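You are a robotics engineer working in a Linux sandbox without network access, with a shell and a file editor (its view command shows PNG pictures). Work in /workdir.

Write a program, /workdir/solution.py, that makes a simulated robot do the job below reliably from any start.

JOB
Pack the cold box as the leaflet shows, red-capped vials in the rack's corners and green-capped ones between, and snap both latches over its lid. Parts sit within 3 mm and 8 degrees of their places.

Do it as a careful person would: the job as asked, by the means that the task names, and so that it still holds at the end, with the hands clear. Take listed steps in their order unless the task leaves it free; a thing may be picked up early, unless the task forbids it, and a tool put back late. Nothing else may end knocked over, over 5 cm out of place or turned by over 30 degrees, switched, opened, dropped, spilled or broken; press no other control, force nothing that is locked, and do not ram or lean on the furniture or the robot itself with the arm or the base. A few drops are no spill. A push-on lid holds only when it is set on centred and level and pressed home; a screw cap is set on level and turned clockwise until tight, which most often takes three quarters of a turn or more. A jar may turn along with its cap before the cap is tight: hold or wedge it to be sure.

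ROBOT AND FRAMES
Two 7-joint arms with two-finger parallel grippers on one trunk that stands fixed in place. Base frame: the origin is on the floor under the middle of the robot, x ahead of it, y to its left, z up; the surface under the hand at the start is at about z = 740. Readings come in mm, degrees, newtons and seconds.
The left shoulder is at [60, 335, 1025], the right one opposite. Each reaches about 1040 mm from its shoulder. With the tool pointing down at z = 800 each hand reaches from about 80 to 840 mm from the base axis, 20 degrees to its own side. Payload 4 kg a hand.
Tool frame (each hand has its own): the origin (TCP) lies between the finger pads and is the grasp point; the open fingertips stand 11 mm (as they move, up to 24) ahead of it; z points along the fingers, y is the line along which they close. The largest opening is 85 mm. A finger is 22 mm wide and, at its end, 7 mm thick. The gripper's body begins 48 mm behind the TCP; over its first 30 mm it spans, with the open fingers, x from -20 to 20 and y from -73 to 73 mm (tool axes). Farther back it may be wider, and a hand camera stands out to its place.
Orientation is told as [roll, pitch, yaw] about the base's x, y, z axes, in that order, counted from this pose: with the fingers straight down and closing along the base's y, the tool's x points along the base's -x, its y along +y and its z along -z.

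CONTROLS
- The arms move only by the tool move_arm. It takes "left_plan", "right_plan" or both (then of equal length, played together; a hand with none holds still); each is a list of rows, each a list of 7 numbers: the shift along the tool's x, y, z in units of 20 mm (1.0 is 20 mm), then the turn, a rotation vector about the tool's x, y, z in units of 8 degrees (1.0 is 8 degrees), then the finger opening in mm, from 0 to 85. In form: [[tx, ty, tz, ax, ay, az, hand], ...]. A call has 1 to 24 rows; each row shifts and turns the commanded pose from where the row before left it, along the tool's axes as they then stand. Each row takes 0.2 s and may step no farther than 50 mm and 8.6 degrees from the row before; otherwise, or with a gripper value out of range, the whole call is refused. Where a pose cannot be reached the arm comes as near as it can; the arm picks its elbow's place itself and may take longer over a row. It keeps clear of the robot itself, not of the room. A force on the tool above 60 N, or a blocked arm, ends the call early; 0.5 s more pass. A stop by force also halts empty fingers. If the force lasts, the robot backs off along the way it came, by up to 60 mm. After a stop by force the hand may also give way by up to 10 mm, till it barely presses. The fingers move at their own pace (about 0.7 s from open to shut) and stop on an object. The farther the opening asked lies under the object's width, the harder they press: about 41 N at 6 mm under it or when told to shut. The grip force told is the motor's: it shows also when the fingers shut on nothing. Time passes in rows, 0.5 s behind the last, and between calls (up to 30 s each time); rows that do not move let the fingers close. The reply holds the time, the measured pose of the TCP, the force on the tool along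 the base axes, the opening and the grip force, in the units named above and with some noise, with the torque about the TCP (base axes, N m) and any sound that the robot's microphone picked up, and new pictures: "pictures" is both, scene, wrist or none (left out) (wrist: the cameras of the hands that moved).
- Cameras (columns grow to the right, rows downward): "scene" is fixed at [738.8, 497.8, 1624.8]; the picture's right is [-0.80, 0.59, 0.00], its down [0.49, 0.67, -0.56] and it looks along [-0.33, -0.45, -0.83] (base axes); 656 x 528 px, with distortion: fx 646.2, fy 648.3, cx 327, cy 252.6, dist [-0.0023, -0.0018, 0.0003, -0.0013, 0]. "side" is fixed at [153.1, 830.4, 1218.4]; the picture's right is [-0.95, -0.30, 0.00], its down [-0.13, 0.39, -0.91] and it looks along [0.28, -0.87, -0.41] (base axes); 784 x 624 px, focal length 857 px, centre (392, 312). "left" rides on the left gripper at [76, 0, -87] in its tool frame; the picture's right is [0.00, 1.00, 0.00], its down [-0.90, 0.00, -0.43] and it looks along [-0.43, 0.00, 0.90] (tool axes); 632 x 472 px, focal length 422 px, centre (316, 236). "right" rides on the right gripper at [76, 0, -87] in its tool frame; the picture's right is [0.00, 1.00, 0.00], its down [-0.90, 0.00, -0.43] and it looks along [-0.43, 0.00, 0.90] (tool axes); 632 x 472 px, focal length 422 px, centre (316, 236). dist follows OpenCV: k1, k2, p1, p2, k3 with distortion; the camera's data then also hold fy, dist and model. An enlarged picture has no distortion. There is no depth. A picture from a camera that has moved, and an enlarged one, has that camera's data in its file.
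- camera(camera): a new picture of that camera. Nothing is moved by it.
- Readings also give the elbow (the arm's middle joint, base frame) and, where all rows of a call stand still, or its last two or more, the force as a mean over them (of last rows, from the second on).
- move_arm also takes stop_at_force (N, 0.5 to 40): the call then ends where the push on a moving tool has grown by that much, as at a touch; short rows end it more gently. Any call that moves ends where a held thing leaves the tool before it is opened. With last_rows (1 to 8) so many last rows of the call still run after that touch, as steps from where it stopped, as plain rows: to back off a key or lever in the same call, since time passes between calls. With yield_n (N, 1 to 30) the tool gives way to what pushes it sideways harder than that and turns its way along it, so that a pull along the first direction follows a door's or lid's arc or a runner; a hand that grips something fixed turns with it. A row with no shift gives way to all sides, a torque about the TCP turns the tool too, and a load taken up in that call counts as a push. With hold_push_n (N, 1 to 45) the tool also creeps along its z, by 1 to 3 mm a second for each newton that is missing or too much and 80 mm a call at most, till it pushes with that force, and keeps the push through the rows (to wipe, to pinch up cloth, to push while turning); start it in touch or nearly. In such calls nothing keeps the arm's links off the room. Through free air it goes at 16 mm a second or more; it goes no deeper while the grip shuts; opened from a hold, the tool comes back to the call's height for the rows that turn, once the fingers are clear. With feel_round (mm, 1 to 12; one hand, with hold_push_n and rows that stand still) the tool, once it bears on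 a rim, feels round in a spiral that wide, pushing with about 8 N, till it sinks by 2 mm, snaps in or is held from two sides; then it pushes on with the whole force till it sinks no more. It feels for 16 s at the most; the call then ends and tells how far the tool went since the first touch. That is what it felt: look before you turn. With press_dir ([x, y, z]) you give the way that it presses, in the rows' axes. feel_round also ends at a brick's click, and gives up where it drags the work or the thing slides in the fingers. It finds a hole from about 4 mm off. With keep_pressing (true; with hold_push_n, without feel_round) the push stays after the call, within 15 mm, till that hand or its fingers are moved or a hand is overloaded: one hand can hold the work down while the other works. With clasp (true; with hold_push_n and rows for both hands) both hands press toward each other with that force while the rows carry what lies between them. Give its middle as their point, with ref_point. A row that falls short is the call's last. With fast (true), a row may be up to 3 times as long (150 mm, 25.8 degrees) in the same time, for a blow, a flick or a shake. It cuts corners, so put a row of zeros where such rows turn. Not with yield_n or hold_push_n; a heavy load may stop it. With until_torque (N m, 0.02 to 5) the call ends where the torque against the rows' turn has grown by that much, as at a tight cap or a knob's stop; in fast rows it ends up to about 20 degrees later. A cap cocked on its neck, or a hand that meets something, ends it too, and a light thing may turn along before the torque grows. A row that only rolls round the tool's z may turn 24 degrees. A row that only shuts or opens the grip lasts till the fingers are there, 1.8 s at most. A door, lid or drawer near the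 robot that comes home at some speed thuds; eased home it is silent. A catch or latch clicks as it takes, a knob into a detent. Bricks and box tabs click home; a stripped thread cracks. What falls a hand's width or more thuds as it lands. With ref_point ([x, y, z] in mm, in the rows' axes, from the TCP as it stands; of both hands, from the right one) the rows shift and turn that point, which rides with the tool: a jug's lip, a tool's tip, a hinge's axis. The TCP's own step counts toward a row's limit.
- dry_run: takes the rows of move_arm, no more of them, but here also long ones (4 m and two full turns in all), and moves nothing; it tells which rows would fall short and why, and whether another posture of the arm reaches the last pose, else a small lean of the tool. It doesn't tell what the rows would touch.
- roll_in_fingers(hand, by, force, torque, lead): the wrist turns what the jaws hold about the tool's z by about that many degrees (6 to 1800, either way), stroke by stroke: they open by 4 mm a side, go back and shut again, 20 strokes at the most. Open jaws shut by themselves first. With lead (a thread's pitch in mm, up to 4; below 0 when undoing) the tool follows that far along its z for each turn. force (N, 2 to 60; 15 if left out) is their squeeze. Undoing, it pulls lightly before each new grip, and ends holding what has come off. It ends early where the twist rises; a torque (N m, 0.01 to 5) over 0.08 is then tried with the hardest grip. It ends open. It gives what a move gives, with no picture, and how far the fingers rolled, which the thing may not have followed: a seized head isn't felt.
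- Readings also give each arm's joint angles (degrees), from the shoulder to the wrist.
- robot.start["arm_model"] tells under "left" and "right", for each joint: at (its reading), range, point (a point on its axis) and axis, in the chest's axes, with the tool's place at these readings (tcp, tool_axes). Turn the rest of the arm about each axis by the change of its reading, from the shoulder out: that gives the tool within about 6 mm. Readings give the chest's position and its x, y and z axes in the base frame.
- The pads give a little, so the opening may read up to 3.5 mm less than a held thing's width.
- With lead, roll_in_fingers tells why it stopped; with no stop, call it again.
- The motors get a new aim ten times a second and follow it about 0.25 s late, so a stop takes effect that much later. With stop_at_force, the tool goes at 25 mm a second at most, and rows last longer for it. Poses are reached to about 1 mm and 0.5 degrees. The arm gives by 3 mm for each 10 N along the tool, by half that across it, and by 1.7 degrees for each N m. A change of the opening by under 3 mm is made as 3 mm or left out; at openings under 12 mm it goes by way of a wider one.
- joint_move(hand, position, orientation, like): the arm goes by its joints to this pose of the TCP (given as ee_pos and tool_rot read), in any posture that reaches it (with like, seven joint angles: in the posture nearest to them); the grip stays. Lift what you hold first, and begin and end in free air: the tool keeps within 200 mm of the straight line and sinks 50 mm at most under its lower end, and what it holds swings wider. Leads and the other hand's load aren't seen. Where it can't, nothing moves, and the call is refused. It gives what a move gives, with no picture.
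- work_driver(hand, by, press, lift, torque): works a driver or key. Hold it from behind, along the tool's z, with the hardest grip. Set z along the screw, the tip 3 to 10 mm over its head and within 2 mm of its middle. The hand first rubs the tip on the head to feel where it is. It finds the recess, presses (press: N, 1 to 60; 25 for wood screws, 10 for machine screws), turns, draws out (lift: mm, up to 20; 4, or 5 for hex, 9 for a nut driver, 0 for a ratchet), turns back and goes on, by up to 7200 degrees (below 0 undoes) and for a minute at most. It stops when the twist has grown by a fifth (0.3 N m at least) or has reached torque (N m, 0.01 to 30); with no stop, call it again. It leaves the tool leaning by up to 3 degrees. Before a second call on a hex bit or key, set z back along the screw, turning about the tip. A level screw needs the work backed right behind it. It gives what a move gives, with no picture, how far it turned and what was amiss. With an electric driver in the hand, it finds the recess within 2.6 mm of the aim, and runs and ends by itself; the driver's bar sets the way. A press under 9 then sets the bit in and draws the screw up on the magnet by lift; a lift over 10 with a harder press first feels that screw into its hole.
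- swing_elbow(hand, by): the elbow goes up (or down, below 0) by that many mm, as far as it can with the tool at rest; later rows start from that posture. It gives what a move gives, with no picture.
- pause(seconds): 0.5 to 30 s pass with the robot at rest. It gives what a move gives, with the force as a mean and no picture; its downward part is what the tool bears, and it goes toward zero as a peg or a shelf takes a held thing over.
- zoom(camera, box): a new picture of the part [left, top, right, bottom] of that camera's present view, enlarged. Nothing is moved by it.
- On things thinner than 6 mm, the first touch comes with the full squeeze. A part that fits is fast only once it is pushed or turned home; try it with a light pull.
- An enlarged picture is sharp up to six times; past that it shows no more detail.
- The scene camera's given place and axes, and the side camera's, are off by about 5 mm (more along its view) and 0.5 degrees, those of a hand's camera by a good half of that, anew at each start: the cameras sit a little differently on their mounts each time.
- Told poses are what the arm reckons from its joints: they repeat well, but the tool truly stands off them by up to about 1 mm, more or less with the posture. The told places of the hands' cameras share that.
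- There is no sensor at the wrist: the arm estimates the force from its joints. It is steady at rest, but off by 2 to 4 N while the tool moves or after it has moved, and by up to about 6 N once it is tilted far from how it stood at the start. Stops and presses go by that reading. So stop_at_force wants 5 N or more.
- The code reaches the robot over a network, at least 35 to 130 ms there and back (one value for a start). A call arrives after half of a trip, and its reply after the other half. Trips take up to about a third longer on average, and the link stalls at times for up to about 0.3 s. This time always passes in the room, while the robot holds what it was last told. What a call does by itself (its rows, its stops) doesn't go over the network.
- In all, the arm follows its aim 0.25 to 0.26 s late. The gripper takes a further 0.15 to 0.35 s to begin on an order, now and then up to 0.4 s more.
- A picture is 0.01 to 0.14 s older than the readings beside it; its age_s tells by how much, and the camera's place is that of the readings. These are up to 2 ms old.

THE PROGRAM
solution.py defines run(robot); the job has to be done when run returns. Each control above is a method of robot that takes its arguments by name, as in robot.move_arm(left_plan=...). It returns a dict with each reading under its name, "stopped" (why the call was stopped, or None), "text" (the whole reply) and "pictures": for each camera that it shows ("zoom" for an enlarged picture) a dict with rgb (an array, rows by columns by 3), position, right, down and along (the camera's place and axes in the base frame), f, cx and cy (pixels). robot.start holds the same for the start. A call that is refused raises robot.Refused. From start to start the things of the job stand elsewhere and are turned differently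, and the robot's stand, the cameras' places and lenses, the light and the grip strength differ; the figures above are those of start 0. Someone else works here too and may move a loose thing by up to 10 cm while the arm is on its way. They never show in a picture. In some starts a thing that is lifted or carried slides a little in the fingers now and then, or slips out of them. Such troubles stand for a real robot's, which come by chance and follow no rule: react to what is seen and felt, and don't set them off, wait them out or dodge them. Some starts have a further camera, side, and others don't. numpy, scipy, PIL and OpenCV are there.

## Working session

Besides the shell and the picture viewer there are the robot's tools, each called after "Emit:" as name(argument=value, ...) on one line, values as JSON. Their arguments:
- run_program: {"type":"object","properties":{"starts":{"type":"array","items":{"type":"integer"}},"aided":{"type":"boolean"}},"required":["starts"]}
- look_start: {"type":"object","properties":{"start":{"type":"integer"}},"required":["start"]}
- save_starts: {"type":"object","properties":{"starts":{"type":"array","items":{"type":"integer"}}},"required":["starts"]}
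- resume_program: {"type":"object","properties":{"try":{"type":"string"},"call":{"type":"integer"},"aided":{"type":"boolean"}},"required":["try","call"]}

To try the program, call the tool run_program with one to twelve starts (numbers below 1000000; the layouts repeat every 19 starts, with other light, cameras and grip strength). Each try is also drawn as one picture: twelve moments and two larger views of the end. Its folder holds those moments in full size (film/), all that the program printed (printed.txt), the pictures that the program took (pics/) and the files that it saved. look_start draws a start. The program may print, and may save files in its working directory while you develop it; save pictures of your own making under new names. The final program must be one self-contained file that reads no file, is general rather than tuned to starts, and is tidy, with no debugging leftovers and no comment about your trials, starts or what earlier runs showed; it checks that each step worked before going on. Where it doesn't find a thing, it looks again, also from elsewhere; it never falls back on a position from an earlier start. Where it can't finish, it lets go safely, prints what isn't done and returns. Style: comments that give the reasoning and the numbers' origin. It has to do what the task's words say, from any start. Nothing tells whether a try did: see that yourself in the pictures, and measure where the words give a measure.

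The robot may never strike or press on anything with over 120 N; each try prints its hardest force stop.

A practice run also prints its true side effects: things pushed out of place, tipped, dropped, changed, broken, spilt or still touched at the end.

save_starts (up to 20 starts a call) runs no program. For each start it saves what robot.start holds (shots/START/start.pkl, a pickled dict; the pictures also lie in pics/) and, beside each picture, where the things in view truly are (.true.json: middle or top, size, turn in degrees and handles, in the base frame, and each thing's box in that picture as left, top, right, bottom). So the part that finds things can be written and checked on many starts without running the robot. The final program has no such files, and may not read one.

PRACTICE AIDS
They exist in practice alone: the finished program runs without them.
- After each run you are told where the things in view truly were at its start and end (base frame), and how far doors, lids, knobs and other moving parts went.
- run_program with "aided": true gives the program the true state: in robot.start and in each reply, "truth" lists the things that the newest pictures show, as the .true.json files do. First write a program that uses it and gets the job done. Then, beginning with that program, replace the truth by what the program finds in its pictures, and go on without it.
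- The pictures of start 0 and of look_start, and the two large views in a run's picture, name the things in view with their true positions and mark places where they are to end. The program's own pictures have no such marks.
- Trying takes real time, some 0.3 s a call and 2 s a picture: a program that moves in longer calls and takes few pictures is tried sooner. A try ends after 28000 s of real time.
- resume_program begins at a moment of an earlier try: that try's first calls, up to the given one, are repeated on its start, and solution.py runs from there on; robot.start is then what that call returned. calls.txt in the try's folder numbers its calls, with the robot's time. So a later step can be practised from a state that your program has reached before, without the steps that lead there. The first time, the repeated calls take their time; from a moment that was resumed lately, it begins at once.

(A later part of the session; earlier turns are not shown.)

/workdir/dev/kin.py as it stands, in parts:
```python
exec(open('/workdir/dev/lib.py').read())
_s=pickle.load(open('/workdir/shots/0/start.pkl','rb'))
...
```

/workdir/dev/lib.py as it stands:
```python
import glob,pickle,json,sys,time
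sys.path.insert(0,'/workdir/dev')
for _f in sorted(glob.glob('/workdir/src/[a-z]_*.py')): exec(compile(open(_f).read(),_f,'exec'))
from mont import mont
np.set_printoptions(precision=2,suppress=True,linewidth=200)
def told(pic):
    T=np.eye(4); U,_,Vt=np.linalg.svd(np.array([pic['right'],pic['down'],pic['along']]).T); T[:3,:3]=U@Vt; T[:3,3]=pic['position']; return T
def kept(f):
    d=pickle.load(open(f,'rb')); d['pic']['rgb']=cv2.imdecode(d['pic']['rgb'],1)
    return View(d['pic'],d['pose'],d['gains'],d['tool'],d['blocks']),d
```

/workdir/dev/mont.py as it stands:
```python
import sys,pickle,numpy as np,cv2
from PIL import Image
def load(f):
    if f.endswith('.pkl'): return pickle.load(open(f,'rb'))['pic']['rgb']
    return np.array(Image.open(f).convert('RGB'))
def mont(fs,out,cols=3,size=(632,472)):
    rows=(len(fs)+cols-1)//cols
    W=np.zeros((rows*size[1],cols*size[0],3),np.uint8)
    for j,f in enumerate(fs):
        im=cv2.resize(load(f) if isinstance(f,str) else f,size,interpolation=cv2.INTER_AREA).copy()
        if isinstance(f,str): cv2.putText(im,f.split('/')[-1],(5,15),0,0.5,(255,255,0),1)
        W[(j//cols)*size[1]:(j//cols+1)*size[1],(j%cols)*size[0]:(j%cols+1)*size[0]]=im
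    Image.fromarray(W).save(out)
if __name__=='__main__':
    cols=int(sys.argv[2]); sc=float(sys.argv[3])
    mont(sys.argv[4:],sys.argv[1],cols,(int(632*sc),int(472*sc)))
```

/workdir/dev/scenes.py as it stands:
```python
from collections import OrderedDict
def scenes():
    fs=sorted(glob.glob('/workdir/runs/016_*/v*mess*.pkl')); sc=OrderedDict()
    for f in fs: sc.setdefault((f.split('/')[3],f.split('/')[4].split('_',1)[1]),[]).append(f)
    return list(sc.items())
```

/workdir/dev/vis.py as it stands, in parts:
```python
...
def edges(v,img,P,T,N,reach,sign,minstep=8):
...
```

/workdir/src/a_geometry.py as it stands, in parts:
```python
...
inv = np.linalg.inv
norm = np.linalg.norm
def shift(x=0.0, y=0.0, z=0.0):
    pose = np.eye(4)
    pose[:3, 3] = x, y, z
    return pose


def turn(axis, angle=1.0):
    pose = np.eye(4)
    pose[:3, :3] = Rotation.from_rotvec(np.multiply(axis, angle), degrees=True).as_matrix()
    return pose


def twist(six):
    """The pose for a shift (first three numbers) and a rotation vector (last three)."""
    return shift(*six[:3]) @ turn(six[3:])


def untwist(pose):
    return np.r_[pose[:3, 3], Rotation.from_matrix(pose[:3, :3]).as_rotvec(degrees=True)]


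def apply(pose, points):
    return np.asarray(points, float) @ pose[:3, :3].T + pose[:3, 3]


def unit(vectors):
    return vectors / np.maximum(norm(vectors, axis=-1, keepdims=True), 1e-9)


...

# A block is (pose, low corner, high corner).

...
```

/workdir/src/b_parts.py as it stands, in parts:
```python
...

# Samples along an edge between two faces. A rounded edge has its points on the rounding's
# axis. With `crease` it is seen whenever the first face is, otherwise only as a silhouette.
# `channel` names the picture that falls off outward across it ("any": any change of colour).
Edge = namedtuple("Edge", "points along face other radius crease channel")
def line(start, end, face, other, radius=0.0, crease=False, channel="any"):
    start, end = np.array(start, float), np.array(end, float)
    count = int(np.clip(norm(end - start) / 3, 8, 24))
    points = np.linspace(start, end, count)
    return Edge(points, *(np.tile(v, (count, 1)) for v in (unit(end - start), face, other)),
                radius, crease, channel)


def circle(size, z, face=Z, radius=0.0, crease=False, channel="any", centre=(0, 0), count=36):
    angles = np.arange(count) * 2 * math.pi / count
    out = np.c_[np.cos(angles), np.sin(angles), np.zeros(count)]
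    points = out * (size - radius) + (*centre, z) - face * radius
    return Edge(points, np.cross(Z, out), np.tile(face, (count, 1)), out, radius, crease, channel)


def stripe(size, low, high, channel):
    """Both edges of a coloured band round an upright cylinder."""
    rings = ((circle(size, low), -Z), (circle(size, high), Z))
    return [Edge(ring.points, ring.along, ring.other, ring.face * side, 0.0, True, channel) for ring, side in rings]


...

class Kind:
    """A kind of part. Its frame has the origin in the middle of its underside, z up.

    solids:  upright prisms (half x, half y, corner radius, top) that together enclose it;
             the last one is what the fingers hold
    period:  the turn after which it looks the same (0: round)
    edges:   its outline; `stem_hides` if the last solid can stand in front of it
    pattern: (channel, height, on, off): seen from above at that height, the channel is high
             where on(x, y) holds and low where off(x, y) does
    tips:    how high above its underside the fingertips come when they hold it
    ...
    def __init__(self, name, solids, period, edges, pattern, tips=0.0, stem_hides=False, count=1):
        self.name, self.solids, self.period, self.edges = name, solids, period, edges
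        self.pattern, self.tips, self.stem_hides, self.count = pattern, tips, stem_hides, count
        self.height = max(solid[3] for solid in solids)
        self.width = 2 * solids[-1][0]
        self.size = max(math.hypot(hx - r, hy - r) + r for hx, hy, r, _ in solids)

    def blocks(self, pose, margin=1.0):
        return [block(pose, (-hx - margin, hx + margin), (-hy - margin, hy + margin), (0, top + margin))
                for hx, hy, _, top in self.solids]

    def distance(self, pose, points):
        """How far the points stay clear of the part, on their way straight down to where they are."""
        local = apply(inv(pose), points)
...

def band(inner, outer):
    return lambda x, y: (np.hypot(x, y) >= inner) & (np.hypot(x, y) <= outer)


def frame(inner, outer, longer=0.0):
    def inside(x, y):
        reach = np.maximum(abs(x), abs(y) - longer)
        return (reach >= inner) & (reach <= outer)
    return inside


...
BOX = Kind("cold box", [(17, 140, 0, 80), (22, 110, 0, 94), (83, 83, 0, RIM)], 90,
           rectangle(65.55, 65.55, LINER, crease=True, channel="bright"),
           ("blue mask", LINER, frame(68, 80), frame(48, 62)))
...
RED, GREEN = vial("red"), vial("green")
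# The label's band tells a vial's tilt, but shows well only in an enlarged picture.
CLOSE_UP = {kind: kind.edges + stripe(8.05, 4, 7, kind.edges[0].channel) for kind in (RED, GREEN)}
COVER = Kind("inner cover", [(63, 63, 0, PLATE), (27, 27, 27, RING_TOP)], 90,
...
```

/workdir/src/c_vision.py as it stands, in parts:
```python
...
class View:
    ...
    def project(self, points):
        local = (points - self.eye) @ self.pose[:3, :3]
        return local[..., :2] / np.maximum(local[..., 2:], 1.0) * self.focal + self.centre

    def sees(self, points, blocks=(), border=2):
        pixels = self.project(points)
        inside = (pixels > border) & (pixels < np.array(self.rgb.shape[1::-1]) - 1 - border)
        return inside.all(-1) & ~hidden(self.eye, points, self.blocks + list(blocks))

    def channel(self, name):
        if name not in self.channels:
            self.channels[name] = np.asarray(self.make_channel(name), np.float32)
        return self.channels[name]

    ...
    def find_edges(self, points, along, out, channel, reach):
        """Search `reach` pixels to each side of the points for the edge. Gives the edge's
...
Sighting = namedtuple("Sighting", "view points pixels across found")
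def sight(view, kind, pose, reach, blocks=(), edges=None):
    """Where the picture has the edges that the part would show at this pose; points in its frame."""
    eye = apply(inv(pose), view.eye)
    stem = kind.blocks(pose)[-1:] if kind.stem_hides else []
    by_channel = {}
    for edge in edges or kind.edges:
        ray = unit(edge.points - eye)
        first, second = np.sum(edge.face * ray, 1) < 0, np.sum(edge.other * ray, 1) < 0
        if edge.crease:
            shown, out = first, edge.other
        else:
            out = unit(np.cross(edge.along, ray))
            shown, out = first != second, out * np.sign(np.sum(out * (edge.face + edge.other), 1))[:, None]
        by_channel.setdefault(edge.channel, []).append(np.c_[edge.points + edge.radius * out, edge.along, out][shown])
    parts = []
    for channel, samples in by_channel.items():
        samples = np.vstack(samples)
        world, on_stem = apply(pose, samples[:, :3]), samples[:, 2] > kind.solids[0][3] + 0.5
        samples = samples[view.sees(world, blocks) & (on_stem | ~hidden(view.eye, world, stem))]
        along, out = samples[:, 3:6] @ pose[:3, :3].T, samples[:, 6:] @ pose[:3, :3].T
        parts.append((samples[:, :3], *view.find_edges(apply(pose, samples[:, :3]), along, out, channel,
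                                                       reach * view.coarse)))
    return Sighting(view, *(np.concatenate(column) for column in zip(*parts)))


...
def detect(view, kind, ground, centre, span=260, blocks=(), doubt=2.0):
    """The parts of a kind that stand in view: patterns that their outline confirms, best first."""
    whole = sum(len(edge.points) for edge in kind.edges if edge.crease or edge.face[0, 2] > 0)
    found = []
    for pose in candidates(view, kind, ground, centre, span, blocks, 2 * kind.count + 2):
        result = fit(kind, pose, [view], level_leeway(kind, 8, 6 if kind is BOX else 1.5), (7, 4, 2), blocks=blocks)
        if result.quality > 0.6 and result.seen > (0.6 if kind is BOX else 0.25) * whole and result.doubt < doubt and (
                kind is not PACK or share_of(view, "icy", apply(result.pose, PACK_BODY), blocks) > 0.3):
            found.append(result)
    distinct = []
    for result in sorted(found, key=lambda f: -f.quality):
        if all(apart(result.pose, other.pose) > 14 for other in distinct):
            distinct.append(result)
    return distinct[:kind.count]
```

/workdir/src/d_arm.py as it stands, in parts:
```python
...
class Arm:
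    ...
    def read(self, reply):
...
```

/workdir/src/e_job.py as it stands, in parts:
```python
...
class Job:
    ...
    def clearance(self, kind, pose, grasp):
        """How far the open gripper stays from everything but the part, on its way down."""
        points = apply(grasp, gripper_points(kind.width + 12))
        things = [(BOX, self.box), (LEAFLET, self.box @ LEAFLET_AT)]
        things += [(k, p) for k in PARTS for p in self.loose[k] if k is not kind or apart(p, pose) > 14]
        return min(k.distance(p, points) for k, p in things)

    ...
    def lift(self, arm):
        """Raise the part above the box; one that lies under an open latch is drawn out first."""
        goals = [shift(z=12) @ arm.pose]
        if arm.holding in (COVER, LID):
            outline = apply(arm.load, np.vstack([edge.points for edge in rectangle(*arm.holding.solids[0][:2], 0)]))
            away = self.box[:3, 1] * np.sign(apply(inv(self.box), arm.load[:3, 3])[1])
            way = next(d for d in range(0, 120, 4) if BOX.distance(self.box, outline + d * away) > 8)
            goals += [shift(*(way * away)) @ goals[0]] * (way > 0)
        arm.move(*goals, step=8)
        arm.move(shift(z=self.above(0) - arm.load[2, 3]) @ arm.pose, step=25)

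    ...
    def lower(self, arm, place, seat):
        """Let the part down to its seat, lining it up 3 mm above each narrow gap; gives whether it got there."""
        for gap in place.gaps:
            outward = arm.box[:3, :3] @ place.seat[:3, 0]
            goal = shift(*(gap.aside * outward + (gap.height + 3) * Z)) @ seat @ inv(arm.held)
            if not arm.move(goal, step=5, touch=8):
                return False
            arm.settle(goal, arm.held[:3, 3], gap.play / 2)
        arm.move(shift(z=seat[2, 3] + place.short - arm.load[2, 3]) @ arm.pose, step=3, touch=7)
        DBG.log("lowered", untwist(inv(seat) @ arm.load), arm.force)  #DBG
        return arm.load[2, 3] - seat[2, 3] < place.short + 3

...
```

View /tmp/m.png

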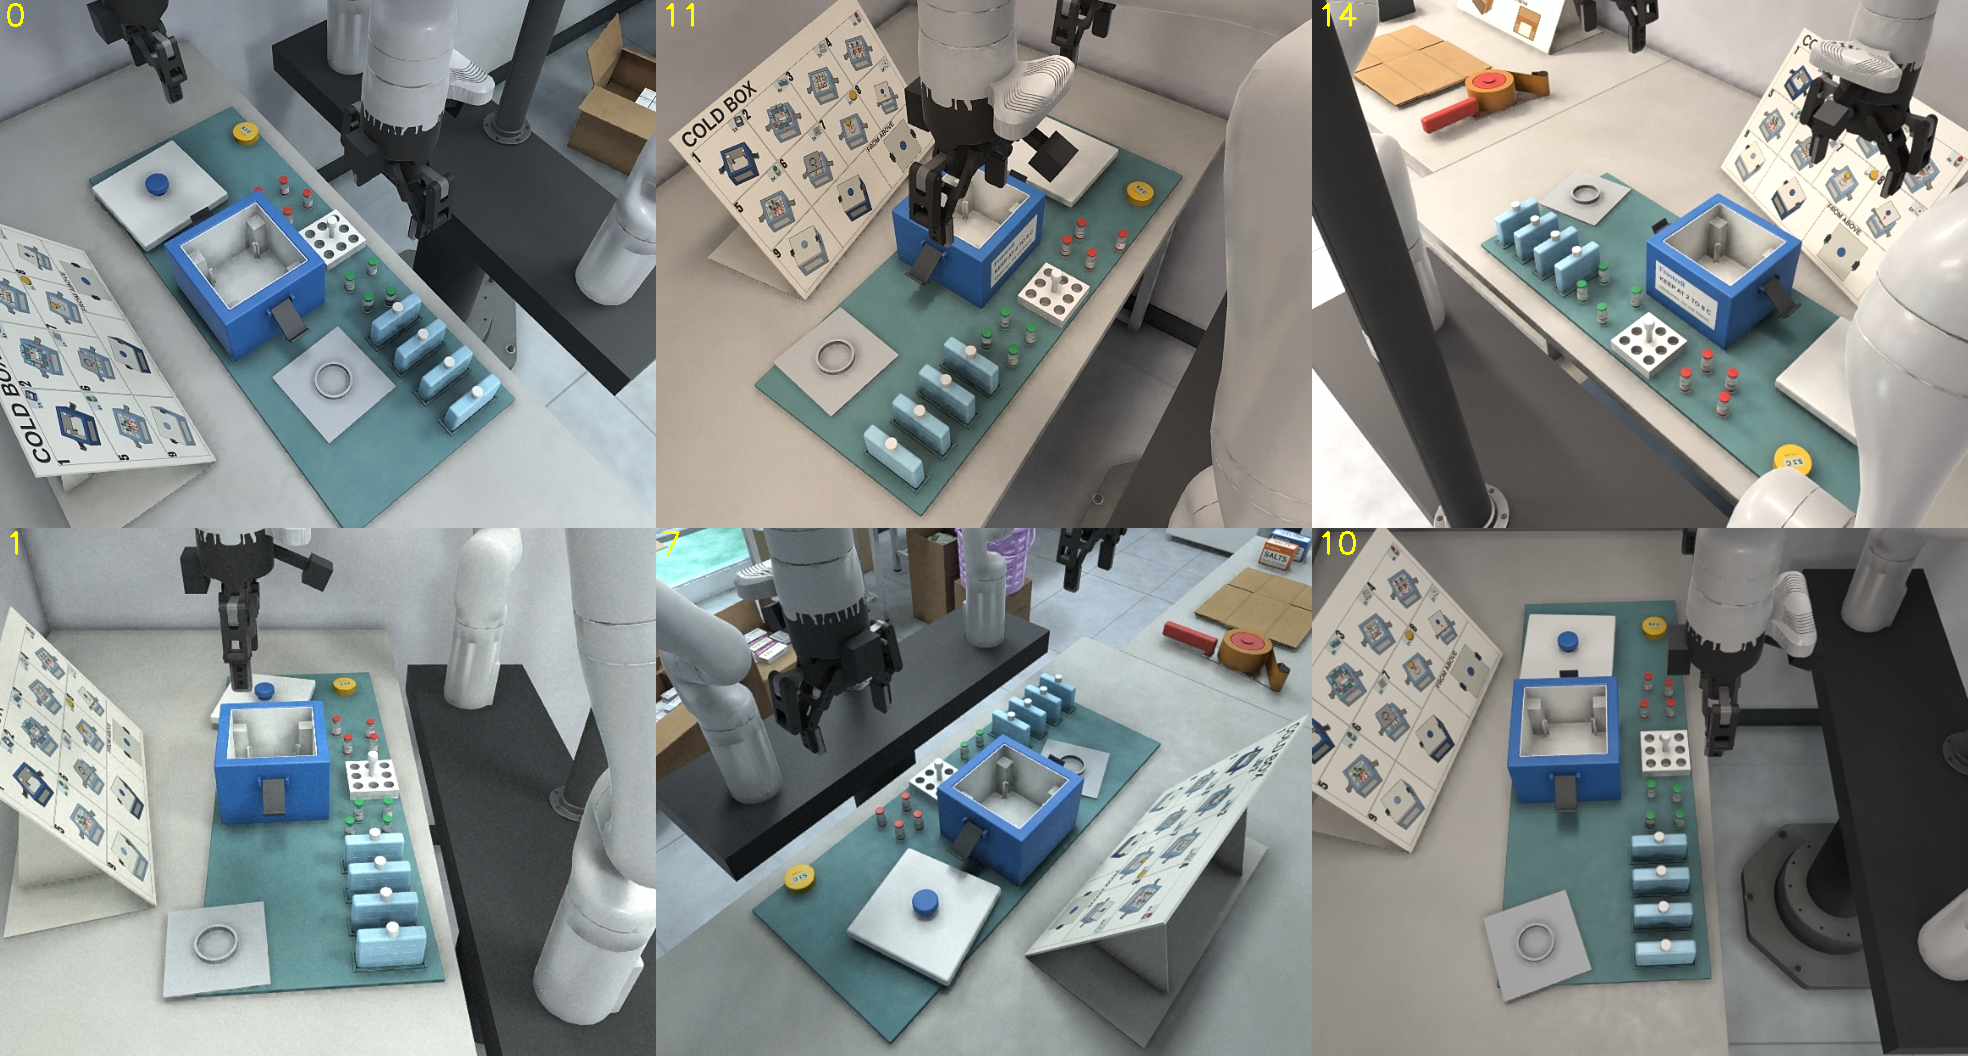

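```bash
cd /workdir && grep -n "STOP" runs/01[345]_*/log.txt | grep -v -E "left the tool|click" | cut -c1-220 | head -20; grep -n -B8 -A32 -m1 "STOP" runs/014_start5/log.txt | cut -c1-200
```

```text
runs/013_start1/log.txt:19:[49 98s] STOP stopped in row 15 (left hand): the force on the tool changed by as much as was asked; the commanded pose now lies on the row's line, as far along as the tool got [] [430.1   5.2 8
runs/013_start1/log.txt:55:[103 178s] STOP stopped in row 3 (left hand): the force on the tool changed by as much as was asked; the commanded pose now lies on the row's line, as far along as the tool got [] [386.4 -45.8 
runs/013_start1/log.txt:245:[413 630s] STOP stopped in row 9 (right hand): the arm was blocked (upper arm on something outside); the commanded pose is now the measured one [] [ 444.5 -225.3  854.7] [-0.3  0.2  2.1] 0.0
runs/013_start1/log.txt:247:[418 641s] STOP stopped in row 15 (right hand): the arm was blocked; the commanded pose is now the measured one [] [ 444.2 -218.7  805.2] [-1.2  1.   0.4] 0.0
runs/013_start3/log.txt:121:[237 365s] STOP stopped in row 5 (right hand): the force on the tool changed by as much as was asked; the commanded pose now lies on the row's line, as far along as the tool got [] [524.7  -3.
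runs/013_start3/log.txt:127:[247 379s] STOP stopped in row 5 (right hand): the force on the tool changed by as much as was asked; the commanded pose now lies on the row's line, as far along as the tool got [] [523.6  -3.
runs/013_start3/log.txt:133:[261 396s] STOP stopped in row 5 (right hand): the force on the tool changed by as much as was asked; the commanded pose now lies on the row's line, as far along as the tool got [] [524.1  -4.
runs/014_start4/log.txt:233:[391 646s] STOP stopped in row 4 (right hand): the force on the tool changed by as much as was asked; the commanded pose now lies on the row's line, as far along as the tool got [] [484.2  64.
runs/014_start5/log.txt:72:[126 234s] STOP stopped in row 15 (left hand): the force on the tool changed by as much as was asked; the commanded pose now lies on the row's line, as far along as the tool got [] [529.4 -15.8
runs/014_start5/log.txt:131:[233 390s] STOP stopped in row 5 (right hand): the force on the tool changed by as much as was asked; the commanded pose now lies on the row's line, as far along as the tool got [] [512.   13.
runs/014_start5/log.txt:137:[251 410s] STOP stopped in row 5 (right hand): the force on the tool changed by as much as was asked; the commanded pose now lies on the row's line, as far along as the tool got [] [512.2  13.
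runs/015_start11/log.txt:68:[118 224s] STOP stopped in row 15 (left hand): the force on the tool changed by as much as was asked; the commanded pose now lies on the row's line, as far along as the tool got [] [537.6 -21.
runs/015_start11/log.txt:243:[411 652s] STOP stopped in row 5 (right hand): the arm was blocked (upper arm on something outside); the commanded pose is now the measured one [] [ 528.3 -164.   913.8] [ 1.1  4.1 -0.2] 0.0
runs/015_start14/log.txt:50:[110 192s] STOP stopped in row 15 (left hand): the force on the tool changed by as much as was asked; the commanded pose now lies on the row's line, as far along as the tool got [] [385.4  29.
runs/015_start19/log.txt:82:[143 255s] STOP stopped in row 15 (left hand): the force on the tool changed by as much as was asked; the commanded pose now lies on the row's line, as far along as the tool got [] [525.7  16.
runs/015_start20/log.txt:78:[138 248s] STOP stopped in row 15 (left hand): the force on the tool changed by as much as was asked; the commanded pose now lies on the row's line, as far along as the tool got [] [432.6 -41.
runs/015_start20/log.txt:220:[375 597s] STOP stopped in row 5 (right hand): the force on the tool changed by as much as was asked; the commanded pose now lies on the row's line, as far along as the tool got [] [433.3 -41
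64-[110 210s] settled 1 [-0.  -0.3 -0.6] [-0.   0.1 -0.3]
65-[111 212s] settled 0 [-0.2 -0.2  0.4] [-0.1  0.2  0.2]
66-[112 215s] lowered [0.7 0.6 2.1 0.1 0.2 0.2] [-1.2  0.3  3.9]
67-[116 221s] load 0.65 14.8
68-[116 221s] box refit [-0.07, 0.12, 0.14, -0.06] [1.0, 42.0, 0.22]
69-[118 223s] settled 1 [-0.  -0.4 -0.5] [ 0.1 -0.3 -0.3]
70-[119 225s] settled 0 [ 0.1 -0.1 -0.3] [0.2 0.2 0.2]
71-[125 231s] settled 5 [-0.4 -0.1 -0.2] [ 0.3  0.2 -0.3]
72:[126 234s] STOP stopped in row 15 (left hand): the force on the tool changed by as much as was asked; the commanded pose now lies on the row's line, as far along as the tool got [] [529.4 -15.8 846
73-[127 236s] lowered [ 1.   0.5  2.  -0.1  0.2 -0.4] [-0.5 -0.5  0.5]
74-[130 239s] placed [ 0.3  0.8 -0.   0.   0.  -0.1] [0.94, 31.0, 0.44]
75-[132 242s] grasp vial rack [380.2  18.2 747.3] 5.2 (np.float64(14.305985303572413), np.int64(150), Hold(lean=0, offset=0))
76-[133 247s] elbow left -85 -59 [ 60.  33.  24. 103. -17.  48.   1.]
77-[134 248s] pick 35 [380.1  18.5 747.3] 5.2 [1.0, 241.0, 0.06]
78-[134 248s]    all [380.2  18.3 747.6] 5.2
79-[136 250s] pick 0 [380.   18.5 747.6] 5.2 [1.0, 184.0, 0.06]
80-[136 250s]    all [380.2  18.4 747.7] 5.2
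81-[136 250s] settled 0 [-0.3  0.3 -0.1] [ 0.2 -0.2  0.2]
82-[137 252s] closed 15.6 [-1.   0.9  1.1]
83-[138 253s] grasped [-0.   0.1  0.  -0.   0.  -0. ] [1.0, 190.0, 0.06]
84-[142 260s] load 0.87 15.6
85-[142 260s] box refit [-0.03, -0.37, 0.07, -0.08] [1.0, 68.0, 0.11]
86-[143 262s] settled 0 [-0.  -0.6  0.6] [ 0.1  0.1 -0.4]
87-[148 267s] settled 4 [ 0.2 -0.2 -0. ] [0.1 0.1 0.1]
88-[149 270s] lowered [-0.4  0.2  0.7  0.1  0.1  0.2] [-1.   0.9  0.1]
89-[152 274s] placed [ 0.2 -0.   0.1  0.   0.   0. ] [0.95, 225.0, 0.14]
90-[155 280s] grasp red-capped vial [ 357.1 -102.5  747.7] -0.0 (np.float64(11.759040132241097), np.int64(255), Hold(lean=15, offset=5))
91-[157 283s] pick 30 [ 357.1 -102.5  747.7] -0.0 [1.0, 36.0, 0.13]
92-[157 283s]    all [ 357.1 -102.5  747.6] -0.0
93-[159 286s] pick 0 [ 357.  -102.9  747.6] -0.0 [1.0, 36.0, 0.11]
94-[159 286s]    all [ 357.1 -102.5  748.3] -0.0
95-[160 287s] settled 1 [0.4 0.4 0.2] [-0.1  0.2 -0.1]
96-[161 288s] closed 14.8 [ 0.6 -0.3  0.9]
97-[162 289s] grasped [-0.  0.  0. -0.  0.  0.] [1.0, 20.0, 0.22]
98-[167 295s] load 0.62 SLID [ 0.3  0.  -0.7  0.3 -0.5 -0. ] [0.88, 46.0, 0.18] 14.8
99-[167 295s] box refit [-0.1, -0.5, -0.36, 0.02] [1.0, 52.0, 0.12]
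100-[167 295s] base [0.37, -0.02, 16.08, -90.02] [0.81, 129.0, 0.14]
101-[178 308s] settled 9 [-0.8 -0.  -0.1] [ 0.1 -0.1  0.1]
102-[179 309s] lowered [-0.2 -1.   4.7 -0.  -0.1  0. ] [ 1.6 -0.3  0.8]
103-[182 313s] placed [-1.1 -0.3 -1.5  0.   0.   0. ] [0.78, 28.0, 0.43]
104-[184 316s] grasp red-capped vial [356.9 -57.3 748.8] -0.0 (np.float64(16.29676373839766), np.int64(300), Hold(lean=-15, offset=-5))
```

```bash
cd /workdir && sed -n 120,146p runs/014_start5/log.txt | cut -c1-130; grep -h "settled" runs/01[45]_*/log.txt | awk '{print $4}' | sort -n | uniq -c; grep -h " placed" runs/01[45]_*/log.txt | python3 -c "
import sys,re,numpy as np
R=[[float(x) for x in re.findall(r'-?\d+\.?\d*',l.split('placed')[1])] for l in sys.stdin]
R=np.array(R); print(len(R)); np.set_printoptions(precision=2,suppress=True)
print(np.percentile(np.c_[np.hypot(R[:,0],R[:,1]),R[:,2],R[:,5],R[:,6],R[:,7]],[0,1,5,50,95,99,100],axis=0))"
```

```text
[217 368s] pick 30 [ 402.6 -101.5  749.2] -0.0 [0.86, 31.0, 0.18]
[217 368s]    all [ 402.2 -101.5  749.1] -0.0
[219 371s] pick 0 [ 402.5 -101.5  749.1] -0.0 [0.83, 30.0, 0.18]
[219 371s]    all [ 402.3 -101.4  749. ] -0.0
[219 371s] settled 0 [-0.2 -0.3 -0.2] [ 0.1  0.  -0.1]
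[220 372s] closed 14.8 [ 1.2 -0.5  1.5]
[221 373s] grasped [ 0.   0.1  0.   0.   0.  -0. ] [1.0, 22.0, 0.27]
[226 380s] load 0.66 SLID [-0.5  0.2 -0.6 -0.6  0.2  0. ] [0.95, 53.0, 0.32] 14.8
[226 380s] box refit [-0.04, 0.13, -0.22, 0.08] [1.0, 60.0, 0.1]
[226 380s] base [0.38, -0.09, 16.17, -90.06] [0.86, 162.0, 0.12]
[232 388s] settled 5 [-0.3  0.1 -0.2] [-0.1 -0.4  0.1]
[233 390s] STOP stopped in row 5 (right hand): the force on the tool changed by as much as was asked; the commanded pose now lies 
[234 391s] lowered [ 0.5 -0.3 13.2 -0.3 -0.3  0.1] [1.9 0.2 1.7]
[239 396s] load 0.93 14.8
[239 396s] box refit [0.12, 0.01, -0.05, -0.06] [1.0, 60.0, 0.11]
[239 396s] base [0.48, -0.05, 16.2, -90.01] [0.87, 162.0, 0.12]
[250 408s] settled 9 [ 0.2  0.5 -0. ] [-0.1 -0.3  0.1]
[251 410s] STOP stopped in row 5 (right hand): the force on the tool changed by as much as was asked; the commanded pose now lies 
[252 411s] lowered [ 0.4 -0.2 13.3 -0.2 -0.3  0.1] [3.9 0.3 0.8]
[257 416s] load 0.91 14.8
[257 416s] box refit [-0.32, 0.05, 0.03, 0.03] [1.0, 60.0, 0.11]
[257 416s] base [0.92, 0.73, 16.19, -90.11] [0.86, 166.0, 0.12]
[263 424s] settled 5 [-0.2 -0.1  0.2] [-0.1 -0.3  0.1]
[264 426s] lowered [ 0.1  0.5  4.  -0.2 -0.3  0.1] [ 2.2 -1.3  1.9]
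[267 429s] placed [-0.   0.6 -1.2  0.   0.  -0. ] [0.78, 28.0, 0.75]
[269 433s] grasp red-capped vial [401.8 -56.8 748.9] -0.0 (np.float64(15.351167274441588), np.int64(255), Hold(lean=15, offset=5))
[271 436s] pick 30 [401.2 -56.9 748.9] -0.0 [1.0, 36.0, 0.15]
    371 0
    150 1
     61 2
     37 3
     21 4
     29 5
     18 6
     14 7
     13 8
     56 9
291
[[  0.1   -2.5   -1.     0.45  18.  ]
 [  0.1   -2.2   -0.71   0.5   18.  ]
 [  0.17  -1.9   -0.4    0.64  20.5 ]
 [  0.58  -0.5    0.     0.92  32.  ]
 [  1.03   0.5    0.25   1.   212.  ]
 [  1.14   1.02   0.51   1.   234.1 ]
 [  1.41   2.6    0.7    1.   237.  ]]
```

```bash
cd /workdir && cp -r src src_v1 && python3 - <<'E'
exec(open('/workdir/dev/lib.py').read()); exec(open('/workdir/dev/scenes.py').read())
S=scenes(); ims=[]
def crop(i,j,half=60):
    v,d=kept(S[i][1][j]); th=d['truth']['things'] if isinstance(d['truth'],dict) else d['truth']
    t=[t for t in th if t.get('tilt',0)>8][-1]
    c=v.project(np.array(t['centre'],float)); k=240/half
    im=cv2.warpAffine(v.picture['rgb'],np.array([[k,0,240-k*c[0]],[0,k,240-k*c[1]]]),(480,480),flags=cv2.INTER_CUBIC)
    cv2.putText(im,str(i),(5,25),0,1,(255,255,0),2); return im
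ims=[crop(0,0,45),crop(24,1,45),crop(20,0,45),crop(20,2,45),crop(5,1,150),crop(12,0,120),crop(21,0,60),crop(35,0,80)]
mont(ims,'/tmp/m.png',4,(480,480))
E
```

```text
(no output)
```

View /tmp/m.png

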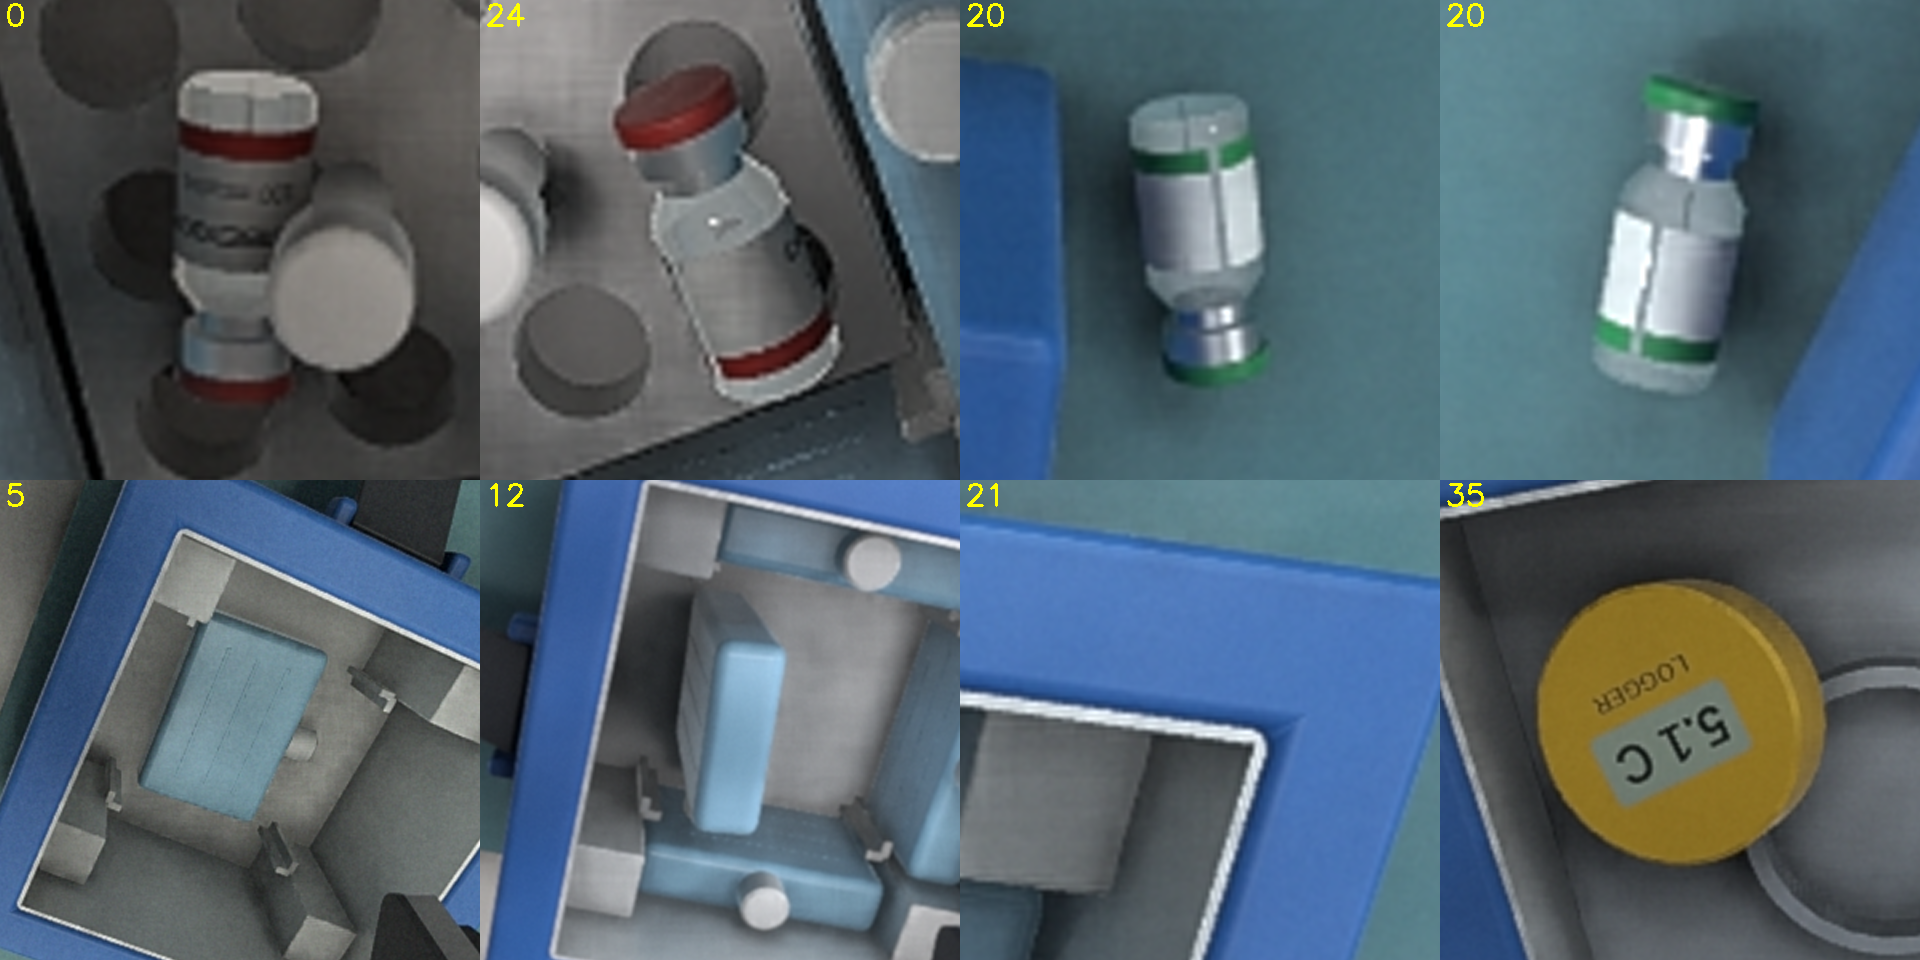

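```bash
cd /workdir && python3 - <<'E'
import re
p='src/a_geometry.py'; s=open(p).read()
s=s.replace('''def twist(six):
    """The pose for a shift (first three numbers) and a rotation vector (last three)."""
    return shift(*six[:3]) @ turn(six[3:])
''','''def twist(six):
    """The pose for a shift (first three numbers) and a rotation vector (last three); or many."""
    six = np.asarray(six, float)
    pose = np.zeros(six.shape[:-1] + (4, 4))
    pose[..., :3, :3] = Rotation.from_rotvec(np.radians(six[..., 3:])).as_matrix()
    pose[..., :3, 3], pose[..., 3, 3] = six[..., :3], 1
    return pose
''')
s=s.replace('''def apply(pose, points):
    return np.asarray(points, float) @ pose[:3, :3].T + pose[:3, 3]
''','''def apply(pose, points):
    """The points, given in the pose's frame, in the outer one; with many poses, a row for each."""
    origin = pose[:3, 3] if pose.ndim == 2 else pose[:, None, :3, 3]
    return np.asarray(points, float) @ pose[..., :3, :3].swapaxes(-1, -2) + origin
''')
i=s.index('# A block is')
s=s[:i]+'''def evolve(score, rows, spread, most=400, fewest=12, rounds=14):
    """Random search: the best rows each climb on their own, in steps that shrink to a tenth
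    of `spread`, and the laggards drop out. Gives the rows left and their scores, best first."""
    random = np.random.default_rng(0)
    marks = score(rows, 1.0)
    for scale, count in zip(np.geomspace(1, 0.1, rounds), np.geomspace(most, fewest, rounds).astype(int)):
        rows = rows[np.argsort(-marks)[:count]]
        steps = random.normal(size=(len(rows), 4000 // max(count, 80), len(spread))) * spread * scale
        steps *= random.random(steps.shape) < 0.6
        steps[:, 0] = 0
        tries = rows[:, None] + steps
        marks = score(tries.reshape(-1, len(spread)), scale).reshape(len(rows), -1)
        rows, marks = tries[np.arange(len(rows)), marks.argmax(1)], marks.max(1)
    return rows[np.argsort(-marks)], -np.sort(-marks)


# A cuboid in the frame `pose`, its edges along z rounded by `radius`.
Block = namedtuple("Block", "pose low high radius")


def block(pose, x, y, z, radius=0.0):
    return Block(pose, *np.array([sorted(x), sorted(y), sorted(z)], float).T, radius)


def first_hit(eye, points, blocks):
    """Where the rays from the eye through the points first meet a block: 1 is at the point."""
    first = np.full(points.shape[:-1], np.inf)
    for pose, low, high, _ in blocks:
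        start = apply(inv(pose), eye)
        way = (points - eye) @ pose[:3, :3] + 1e-9
        a, b = (low - start) / way, (high - start) / way
        enter, leave = np.minimum(a, b).max(-1), np.maximum(a, b).min(-1)
        first = np.where((enter < leave) & (leave > 0), np.minimum(first, enter), first)
    return first


def hidden(eye, points, blocks):
    return first_hit(eye, points, blocks) < 1


def gap(points, blocks):
    """How far each point stays from the nearest block; inside one, below zero."""
    least = np.full(points.shape[:-1], np.inf)
    for pose, low, high, radius in blocks:
        local = apply(shift(*-(low + high) / 2) @ inv(pose), points)
        x, y, z = (abs(local[..., k]) - half for k, half in enumerate((high - low) / 2 - (radius, radius, 0)))
        level = np.hypot(np.maximum(x, 0), np.maximum(y, 0)) + np.minimum(np.maximum(x, y), 0) - radius
        least = np.minimum(least, np.maximum(level, z))
    return least


# ---------------------------------------------------------------- the gripper's shape

def fingertip(opening):
    """How far the tips stand ahead of the TCP: 11 mm when open, on links of 57.5 mm."""
    return math.sqrt(57.5 ** 2 - (opening / 2 - 5.7) ** 2) - 33


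def finger_blocks(tool, opening, margin=0.0):
    """Pad, its backing and the knuckle of both fingers."""
    half, tip = opening / 2, fingertip(opening)
    return [block(tool, (-wide - margin, wide + margin),
                  (side * (half - margin), side * (half + thick + margin)),
                  (tip - upper, tip - lower + margin))
            for side in (-1, 1)
            for wide, thick, lower, upper in ((11, 7.5, 0, 38), (8, 14, 6, 38), (14.5, 32, 38, 60))]


def gripper_points(opening):
    """Points along the edges of everything that rides on the wrist, in the tool frame."""
    half, tip = opening / 2, fingertip(opening)
    # Each ridge is a chain of (x, y, z) corners; it is mirrored in y.
    pad = [(11, half, tip - 38), (11, half, tip), (11, half + 7.5, tip), (11, half + 7.5, tip - 36)]
    finger = [(8, half + 14, tip - 7), (8, half + 14, tip - 36), (9, half + 33, tip - 43),
              (9, 55 + opening / 5, -48), (9, 62 + opening / 8, -70), (9, 62 + opening / 8, -88)]
    knuckle = [(14, half, tip - 38), (14, half + 28, tip - 43), (19, 30, -48), (19, 0, -48)]
    ridges = [np.multiply(ridge, (side, 1, 1)) for ridge in (pad, finger, knuckle) for side in (-1, 1)]
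    ridges += [[(11, y, tip), (-11, y, tip)] for y in (half, half + 7.5)]
    ridges += [[(95, 0, -78), (95, 18, -78), (-58, 18, -78), (-58, 0, -78)],        # camera, counterweight
               [(20, 48, -125), (95, 48, -125), (95, 0, -125), (95, 0, -200)]]      # the wrist's sensor head
    ridges += [[(47 * math.cos(a), 47 * math.sin(a), z) for z in (-90, -360)] for a in np.radians([0, 45, 90, 135, 180])]
    points = np.vstack([np.linspace(a, b, 2 + int(norm(np.subtract(a, b)) / (6 if a[2] > -75 else 22)))
                        for ridge in ridges for a, b in zip(ridge, ridge[1:])])
    return np.unique(np.vstack([points, points * (1, -1, 1)]).round(1), axis=0)
'''
open(p,'w').write(s)

p='src/b_parts.py'; s=open(p).read()
s=s.replace('''    return Edge(points, *(np.tile(v, (count, 1)) for v in (unit(end - start), face, other)),
                radius, crease, channel)''','''    return Edge(points, (end - start) / count, face, other, radius, crease, channel)''')
s=s.replace('''    return Edge(points, np.cross(Z, out), np.tile(face, (count, 1)), out, radius, crease, channel)''',
'''    return Edge(points, np.cross(Z, out) * angles[1] * size, face, out, radius, crease, channel)''')
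s=s.replace('''    rings = ((circle(size, low), -Z), (circle(size, high), Z))
    return [Edge(ring.points, ring.along, ring.other, ring.face * side, 0.0, True, channel) for ring, side in rings]''',
'''    rings = circle(size, low, -Z), circle(size, high, Z)
    return [Edge(ring.points, ring.along, ring.other, ring.face, 0.0, True, channel) for ring in rings]''')
s=s.replace('''# Samples along an edge between two faces. A rounded edge has its points on the rounding's
# axis. With''','''# Samples, `along` apart, of an edge between two faces. A rounded edge has them on the rounding's
# axis. With''')
s=s.replace('''class Kind:
''','''def merged(edges):
    """The same edges, joined into one for each channel, with a row for each sample."""
    def column(group, k):
        return np.concatenate([np.broadcast_to(edge[k], (len(edge.points), 3 if k < 4 else 1)) for edge in group])

    groups = {edge.channel: [other for other in edges if other.channel == edge.channel] for edge in edges}
    return [Edge(*(column(group, k) for k in range(6)), channel) for channel, group in groups.items()]


def outline(edge, eye):
    """An edge as seen from the eye (or eyes): its points, the way outward, and which of them show."""
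    ray = unit(edge.points - eye)
    first, second = (np.sum(face * ray, -1, keepdims=True) < 0 for face in (edge.face, edge.other))
    out = unit(np.cross(edge.along, ray))
    out = np.where(edge.crease, edge.other, out * np.sign(np.sum(out * (edge.face + edge.other), -1, keepdims=True)))
    return edge.points + edge.radius * out, out, np.where(edge.crease, first, first != second)[..., 0]


class Kind:
''')
i=s.index('    def blocks(self, pose, margin=1.0):'); j=s.index('def band(')
s=s[:i]+'''    def blocks(self, pose, margin=1.0):
        return [block(pose, (-hx - margin, hx + margin), (-hy - margin, hy + margin), (0, top + margin), r)
                for hx, hy, r, top in self.solids]


'''+s[j:]
s=s.replace('''self.name, self.solids, self.period, self.edges = name, solids, period, edges''','''self.name, self.solids, self.period, self.edges = name, solids, period, merged(edges)''')
s=s.replace("CLOSE_UP = {kind: kind.edges + stripe(8.05, 4, 7, kind.edges[0].channel) for kind in (RED, GREEN)}","CLOSE_UP = {kind: merged(kind.edges + stripe(8.05, 4, 7, kind.edges[0].channel)) for kind in (RED, GREEN)}")
open(p,'w').write(s)

p='src/c_vision.py'; s=open(p).read()
i=s.index('    by_channel = {}'); j=s.index('    return Sighting(view')
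s=s[:i]+'''    parts = []
    for edge in edges or kind.edges:
        points, out, shown = outline(edge, eye)
        world, on_stem = apply(pose, points), points[:, 2] > kind.solids[0][3] + 0.5
        shown &= view.sees(world, blocks) & (on_stem | ~hidden(view.eye, world, stem))
        along, out = unit(edge.along[shown]) @ pose[:3, :3].T, out[shown] @ pose[:3, :3].T
        parts.append((points[shown], *view.find_edges(world[shown], along, out, edge.channel, reach * view.coarse)))
'''+s[j:]
s=s.replace("whole = sum(len(edge.points) for edge in kind.edges if edge.crease or edge.face[0, 2] > 0)","whole = sum(np.sum(edge.crease[:, 0] | (edge.face[:, 2] > 0)) for edge in kind.edges)")
open(p,'w').write(s)

p='src/e_job.py'; s=open(p).read()
s=s.replace("return min(k.distance(p, points) for k, p in things)","return gap(points, [b for k, p in things for b in k.blocks(p, 0)]).min()")
s=s.replace("if BOX.distance(self.box, outline + d * away) > 8)","if gap(rim + d * away, BOX.blocks(self.box)).min() > 7)").replace("outline = apply(arm.load","rim = apply(arm.load")
s=s.replace('''        for gap in place.gaps:''','''        for narrows in place.gaps:''').replace("gap.aside","narrows.aside").replace("gap.height","narrows.height").replace("gap.play","narrows.play")
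open(p,'w').write(s)
E
cat dev/test_det.py | head -50; python3 - <<'E'
exec(open('/workdir/dev/lib.py').read())
print(len(gripper_points(24)))
import matplotlib
E
```

```text
exec(open('/workdir/dev/lib.py').read())
import collections
bad=[];st=collections.Counter();t0=time.time()
for s in range(int(sys.argv[1]),int(sys.argv[2])):
    d=pickle.load(open(f'/workdir/shots/{s}/start.pkl','rb'))
    tr={}
    for f in glob.glob(f'/workdir/shots/{s}/pics/*.true.json'):
        for t in json.load(open(f))['things']: tr[tuple(t['centre'])]=t
    tr=list(tr.values()); b=[t for t in tr if 'box' in t['name'] and 'cold' in t['name']][0]
    B=shift(*b['centre'][:2],748)@turn(Z,b['yaw']+90)
    for h in('left','right'):
        tool=shift(*d[h+'_ee_pos'])@hand(0); pic=d['pictures'][h]
        v=View(pic,told(pic),white_balance(pic['rgb']),tool,finger_blocks(tool,85,1))
        for k in (BOX,)+PARTS:
            blocks=[] if k is BOX else BOX.blocks(B)
            res=detect(v,k,748,tool[:2,3]+[20,0],330,blocks)
            T=[t for t in tr if k.name in t['name']]
            if k is LID:
                st[k.name,'found',h]+=len(res); continue
            for r in res:
                if not any(norm(r.pose[:2,3]-t['centre'][:2])<12 and (not k.period or abs(wrap(yaw_of(r.pose)-t['yaw']-(90 if k is PACK else 0),k.period))<4) for t in T):
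                    st[k.name,'false']+=1; fit(k,r.pose,[v],[0]*6,(2,),blocks=blocks); im=DBG.draw(); cv2.putText(im,f'F {s}{h} {k.name} {r.quality:.2f}',(3,20),0,.7,(255,255,0),2); bad.append(im)
            for t in T:
                P=shift(*t['centre'][:2],748)@turn(Z,t['yaw']+(90 if k is PACK else 0)); hx,hy=k.solids[0][:2]
                if k is BOX: hx=hy=66
                if v.sees(apply(P,[(a*hx,c*hy,k.pattern[1]) for a in(-1,1) for c in(-1,1)]),blocks,8).all():
                    ok=any(norm(r.pose[:2,3]-t['centre'][:2])<12 for r in res); st[k.name,'hit' if ok else 'miss']+=1
                    if not ok:
                        r=fit(k,P,[v],level_leeway(k,8,5),(7,4,2),blocks=blocks); im=DBG.draw(); cv2.putText(im,f'M {s}{h} {k.name} {r.quality:.2f}',(3,20),0,.7,(255,255,0),2); bad.append(im)
print(sorted(st.items()),time.time()-t0)
if bad: mont(bad[:32],'/workdir/pics/m.png',8,(230,230))
395Traceback (most recent call last):
  File "<stdin>", line 3, in <module>
ModuleNotFoundError: No module named 'matplotlib'
```

```bash
cd /workdir && python3 dev/test_det.py 0 10 & cd /workdir && sed 's#/workdir/src/#/workdir/src_v1/#' dev/lib.py > /tmp/lib1.py && sed 's#/workdir/dev/lib.py#/tmp/lib1.py#' dev/test_det.py > /tmp/td1.py && python3 /tmp/td1.py 0 10; wait
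```

```text
[(('cold box', 'hit'), 3), (('coolant pack', 'hit'), 8), (('green-capped vial', 'hit'), 25), (('inner cover', 'hit'), 10), (('lid', 'found', 'left'), 0), (('lid', 'found', 'right'), 10), (('red-capped vial', 'hit'), 23), (('temperature logger', 'hit'), 1), (('vial rack', 'hit'), 4)] 49.52709078788757
[(('cold box', 'hit'), 3), (('coolant pack', 'hit'), 8), (('green-capped vial', 'hit'), 25), (('inner cover', 'hit'), 10), (('lid', 'found', 'left'), 0), (('lid', 'found', 'right'), 10), (('red-capped vial', 'hit'), 23), (('temperature logger', 'hit'), 1), (('vial rack', 'hit'), 4)] 49.7138671875
```

```bash
cd /workdir && python3 - <<'E'
exec(open('/workdir/dev/lib.py').read()); exec(open('/workdir/dev/scenes.py').read())
S=scenes(); ims=[]
for i,j in ((5,1),(12,0),(16,1),(37,1),(4,0),(7,1)):
    v,d=kept(S[i][1][j]); ims+=[v.picture['rgb'],np.dstack([v.channel('pale mask'),v.channel('icy'),v.channel('blue mask')]).astype(np.uint8)*255]
mont(ims,'/tmp/m.png',4,(480,358))
E
```

```text
(no output)
```

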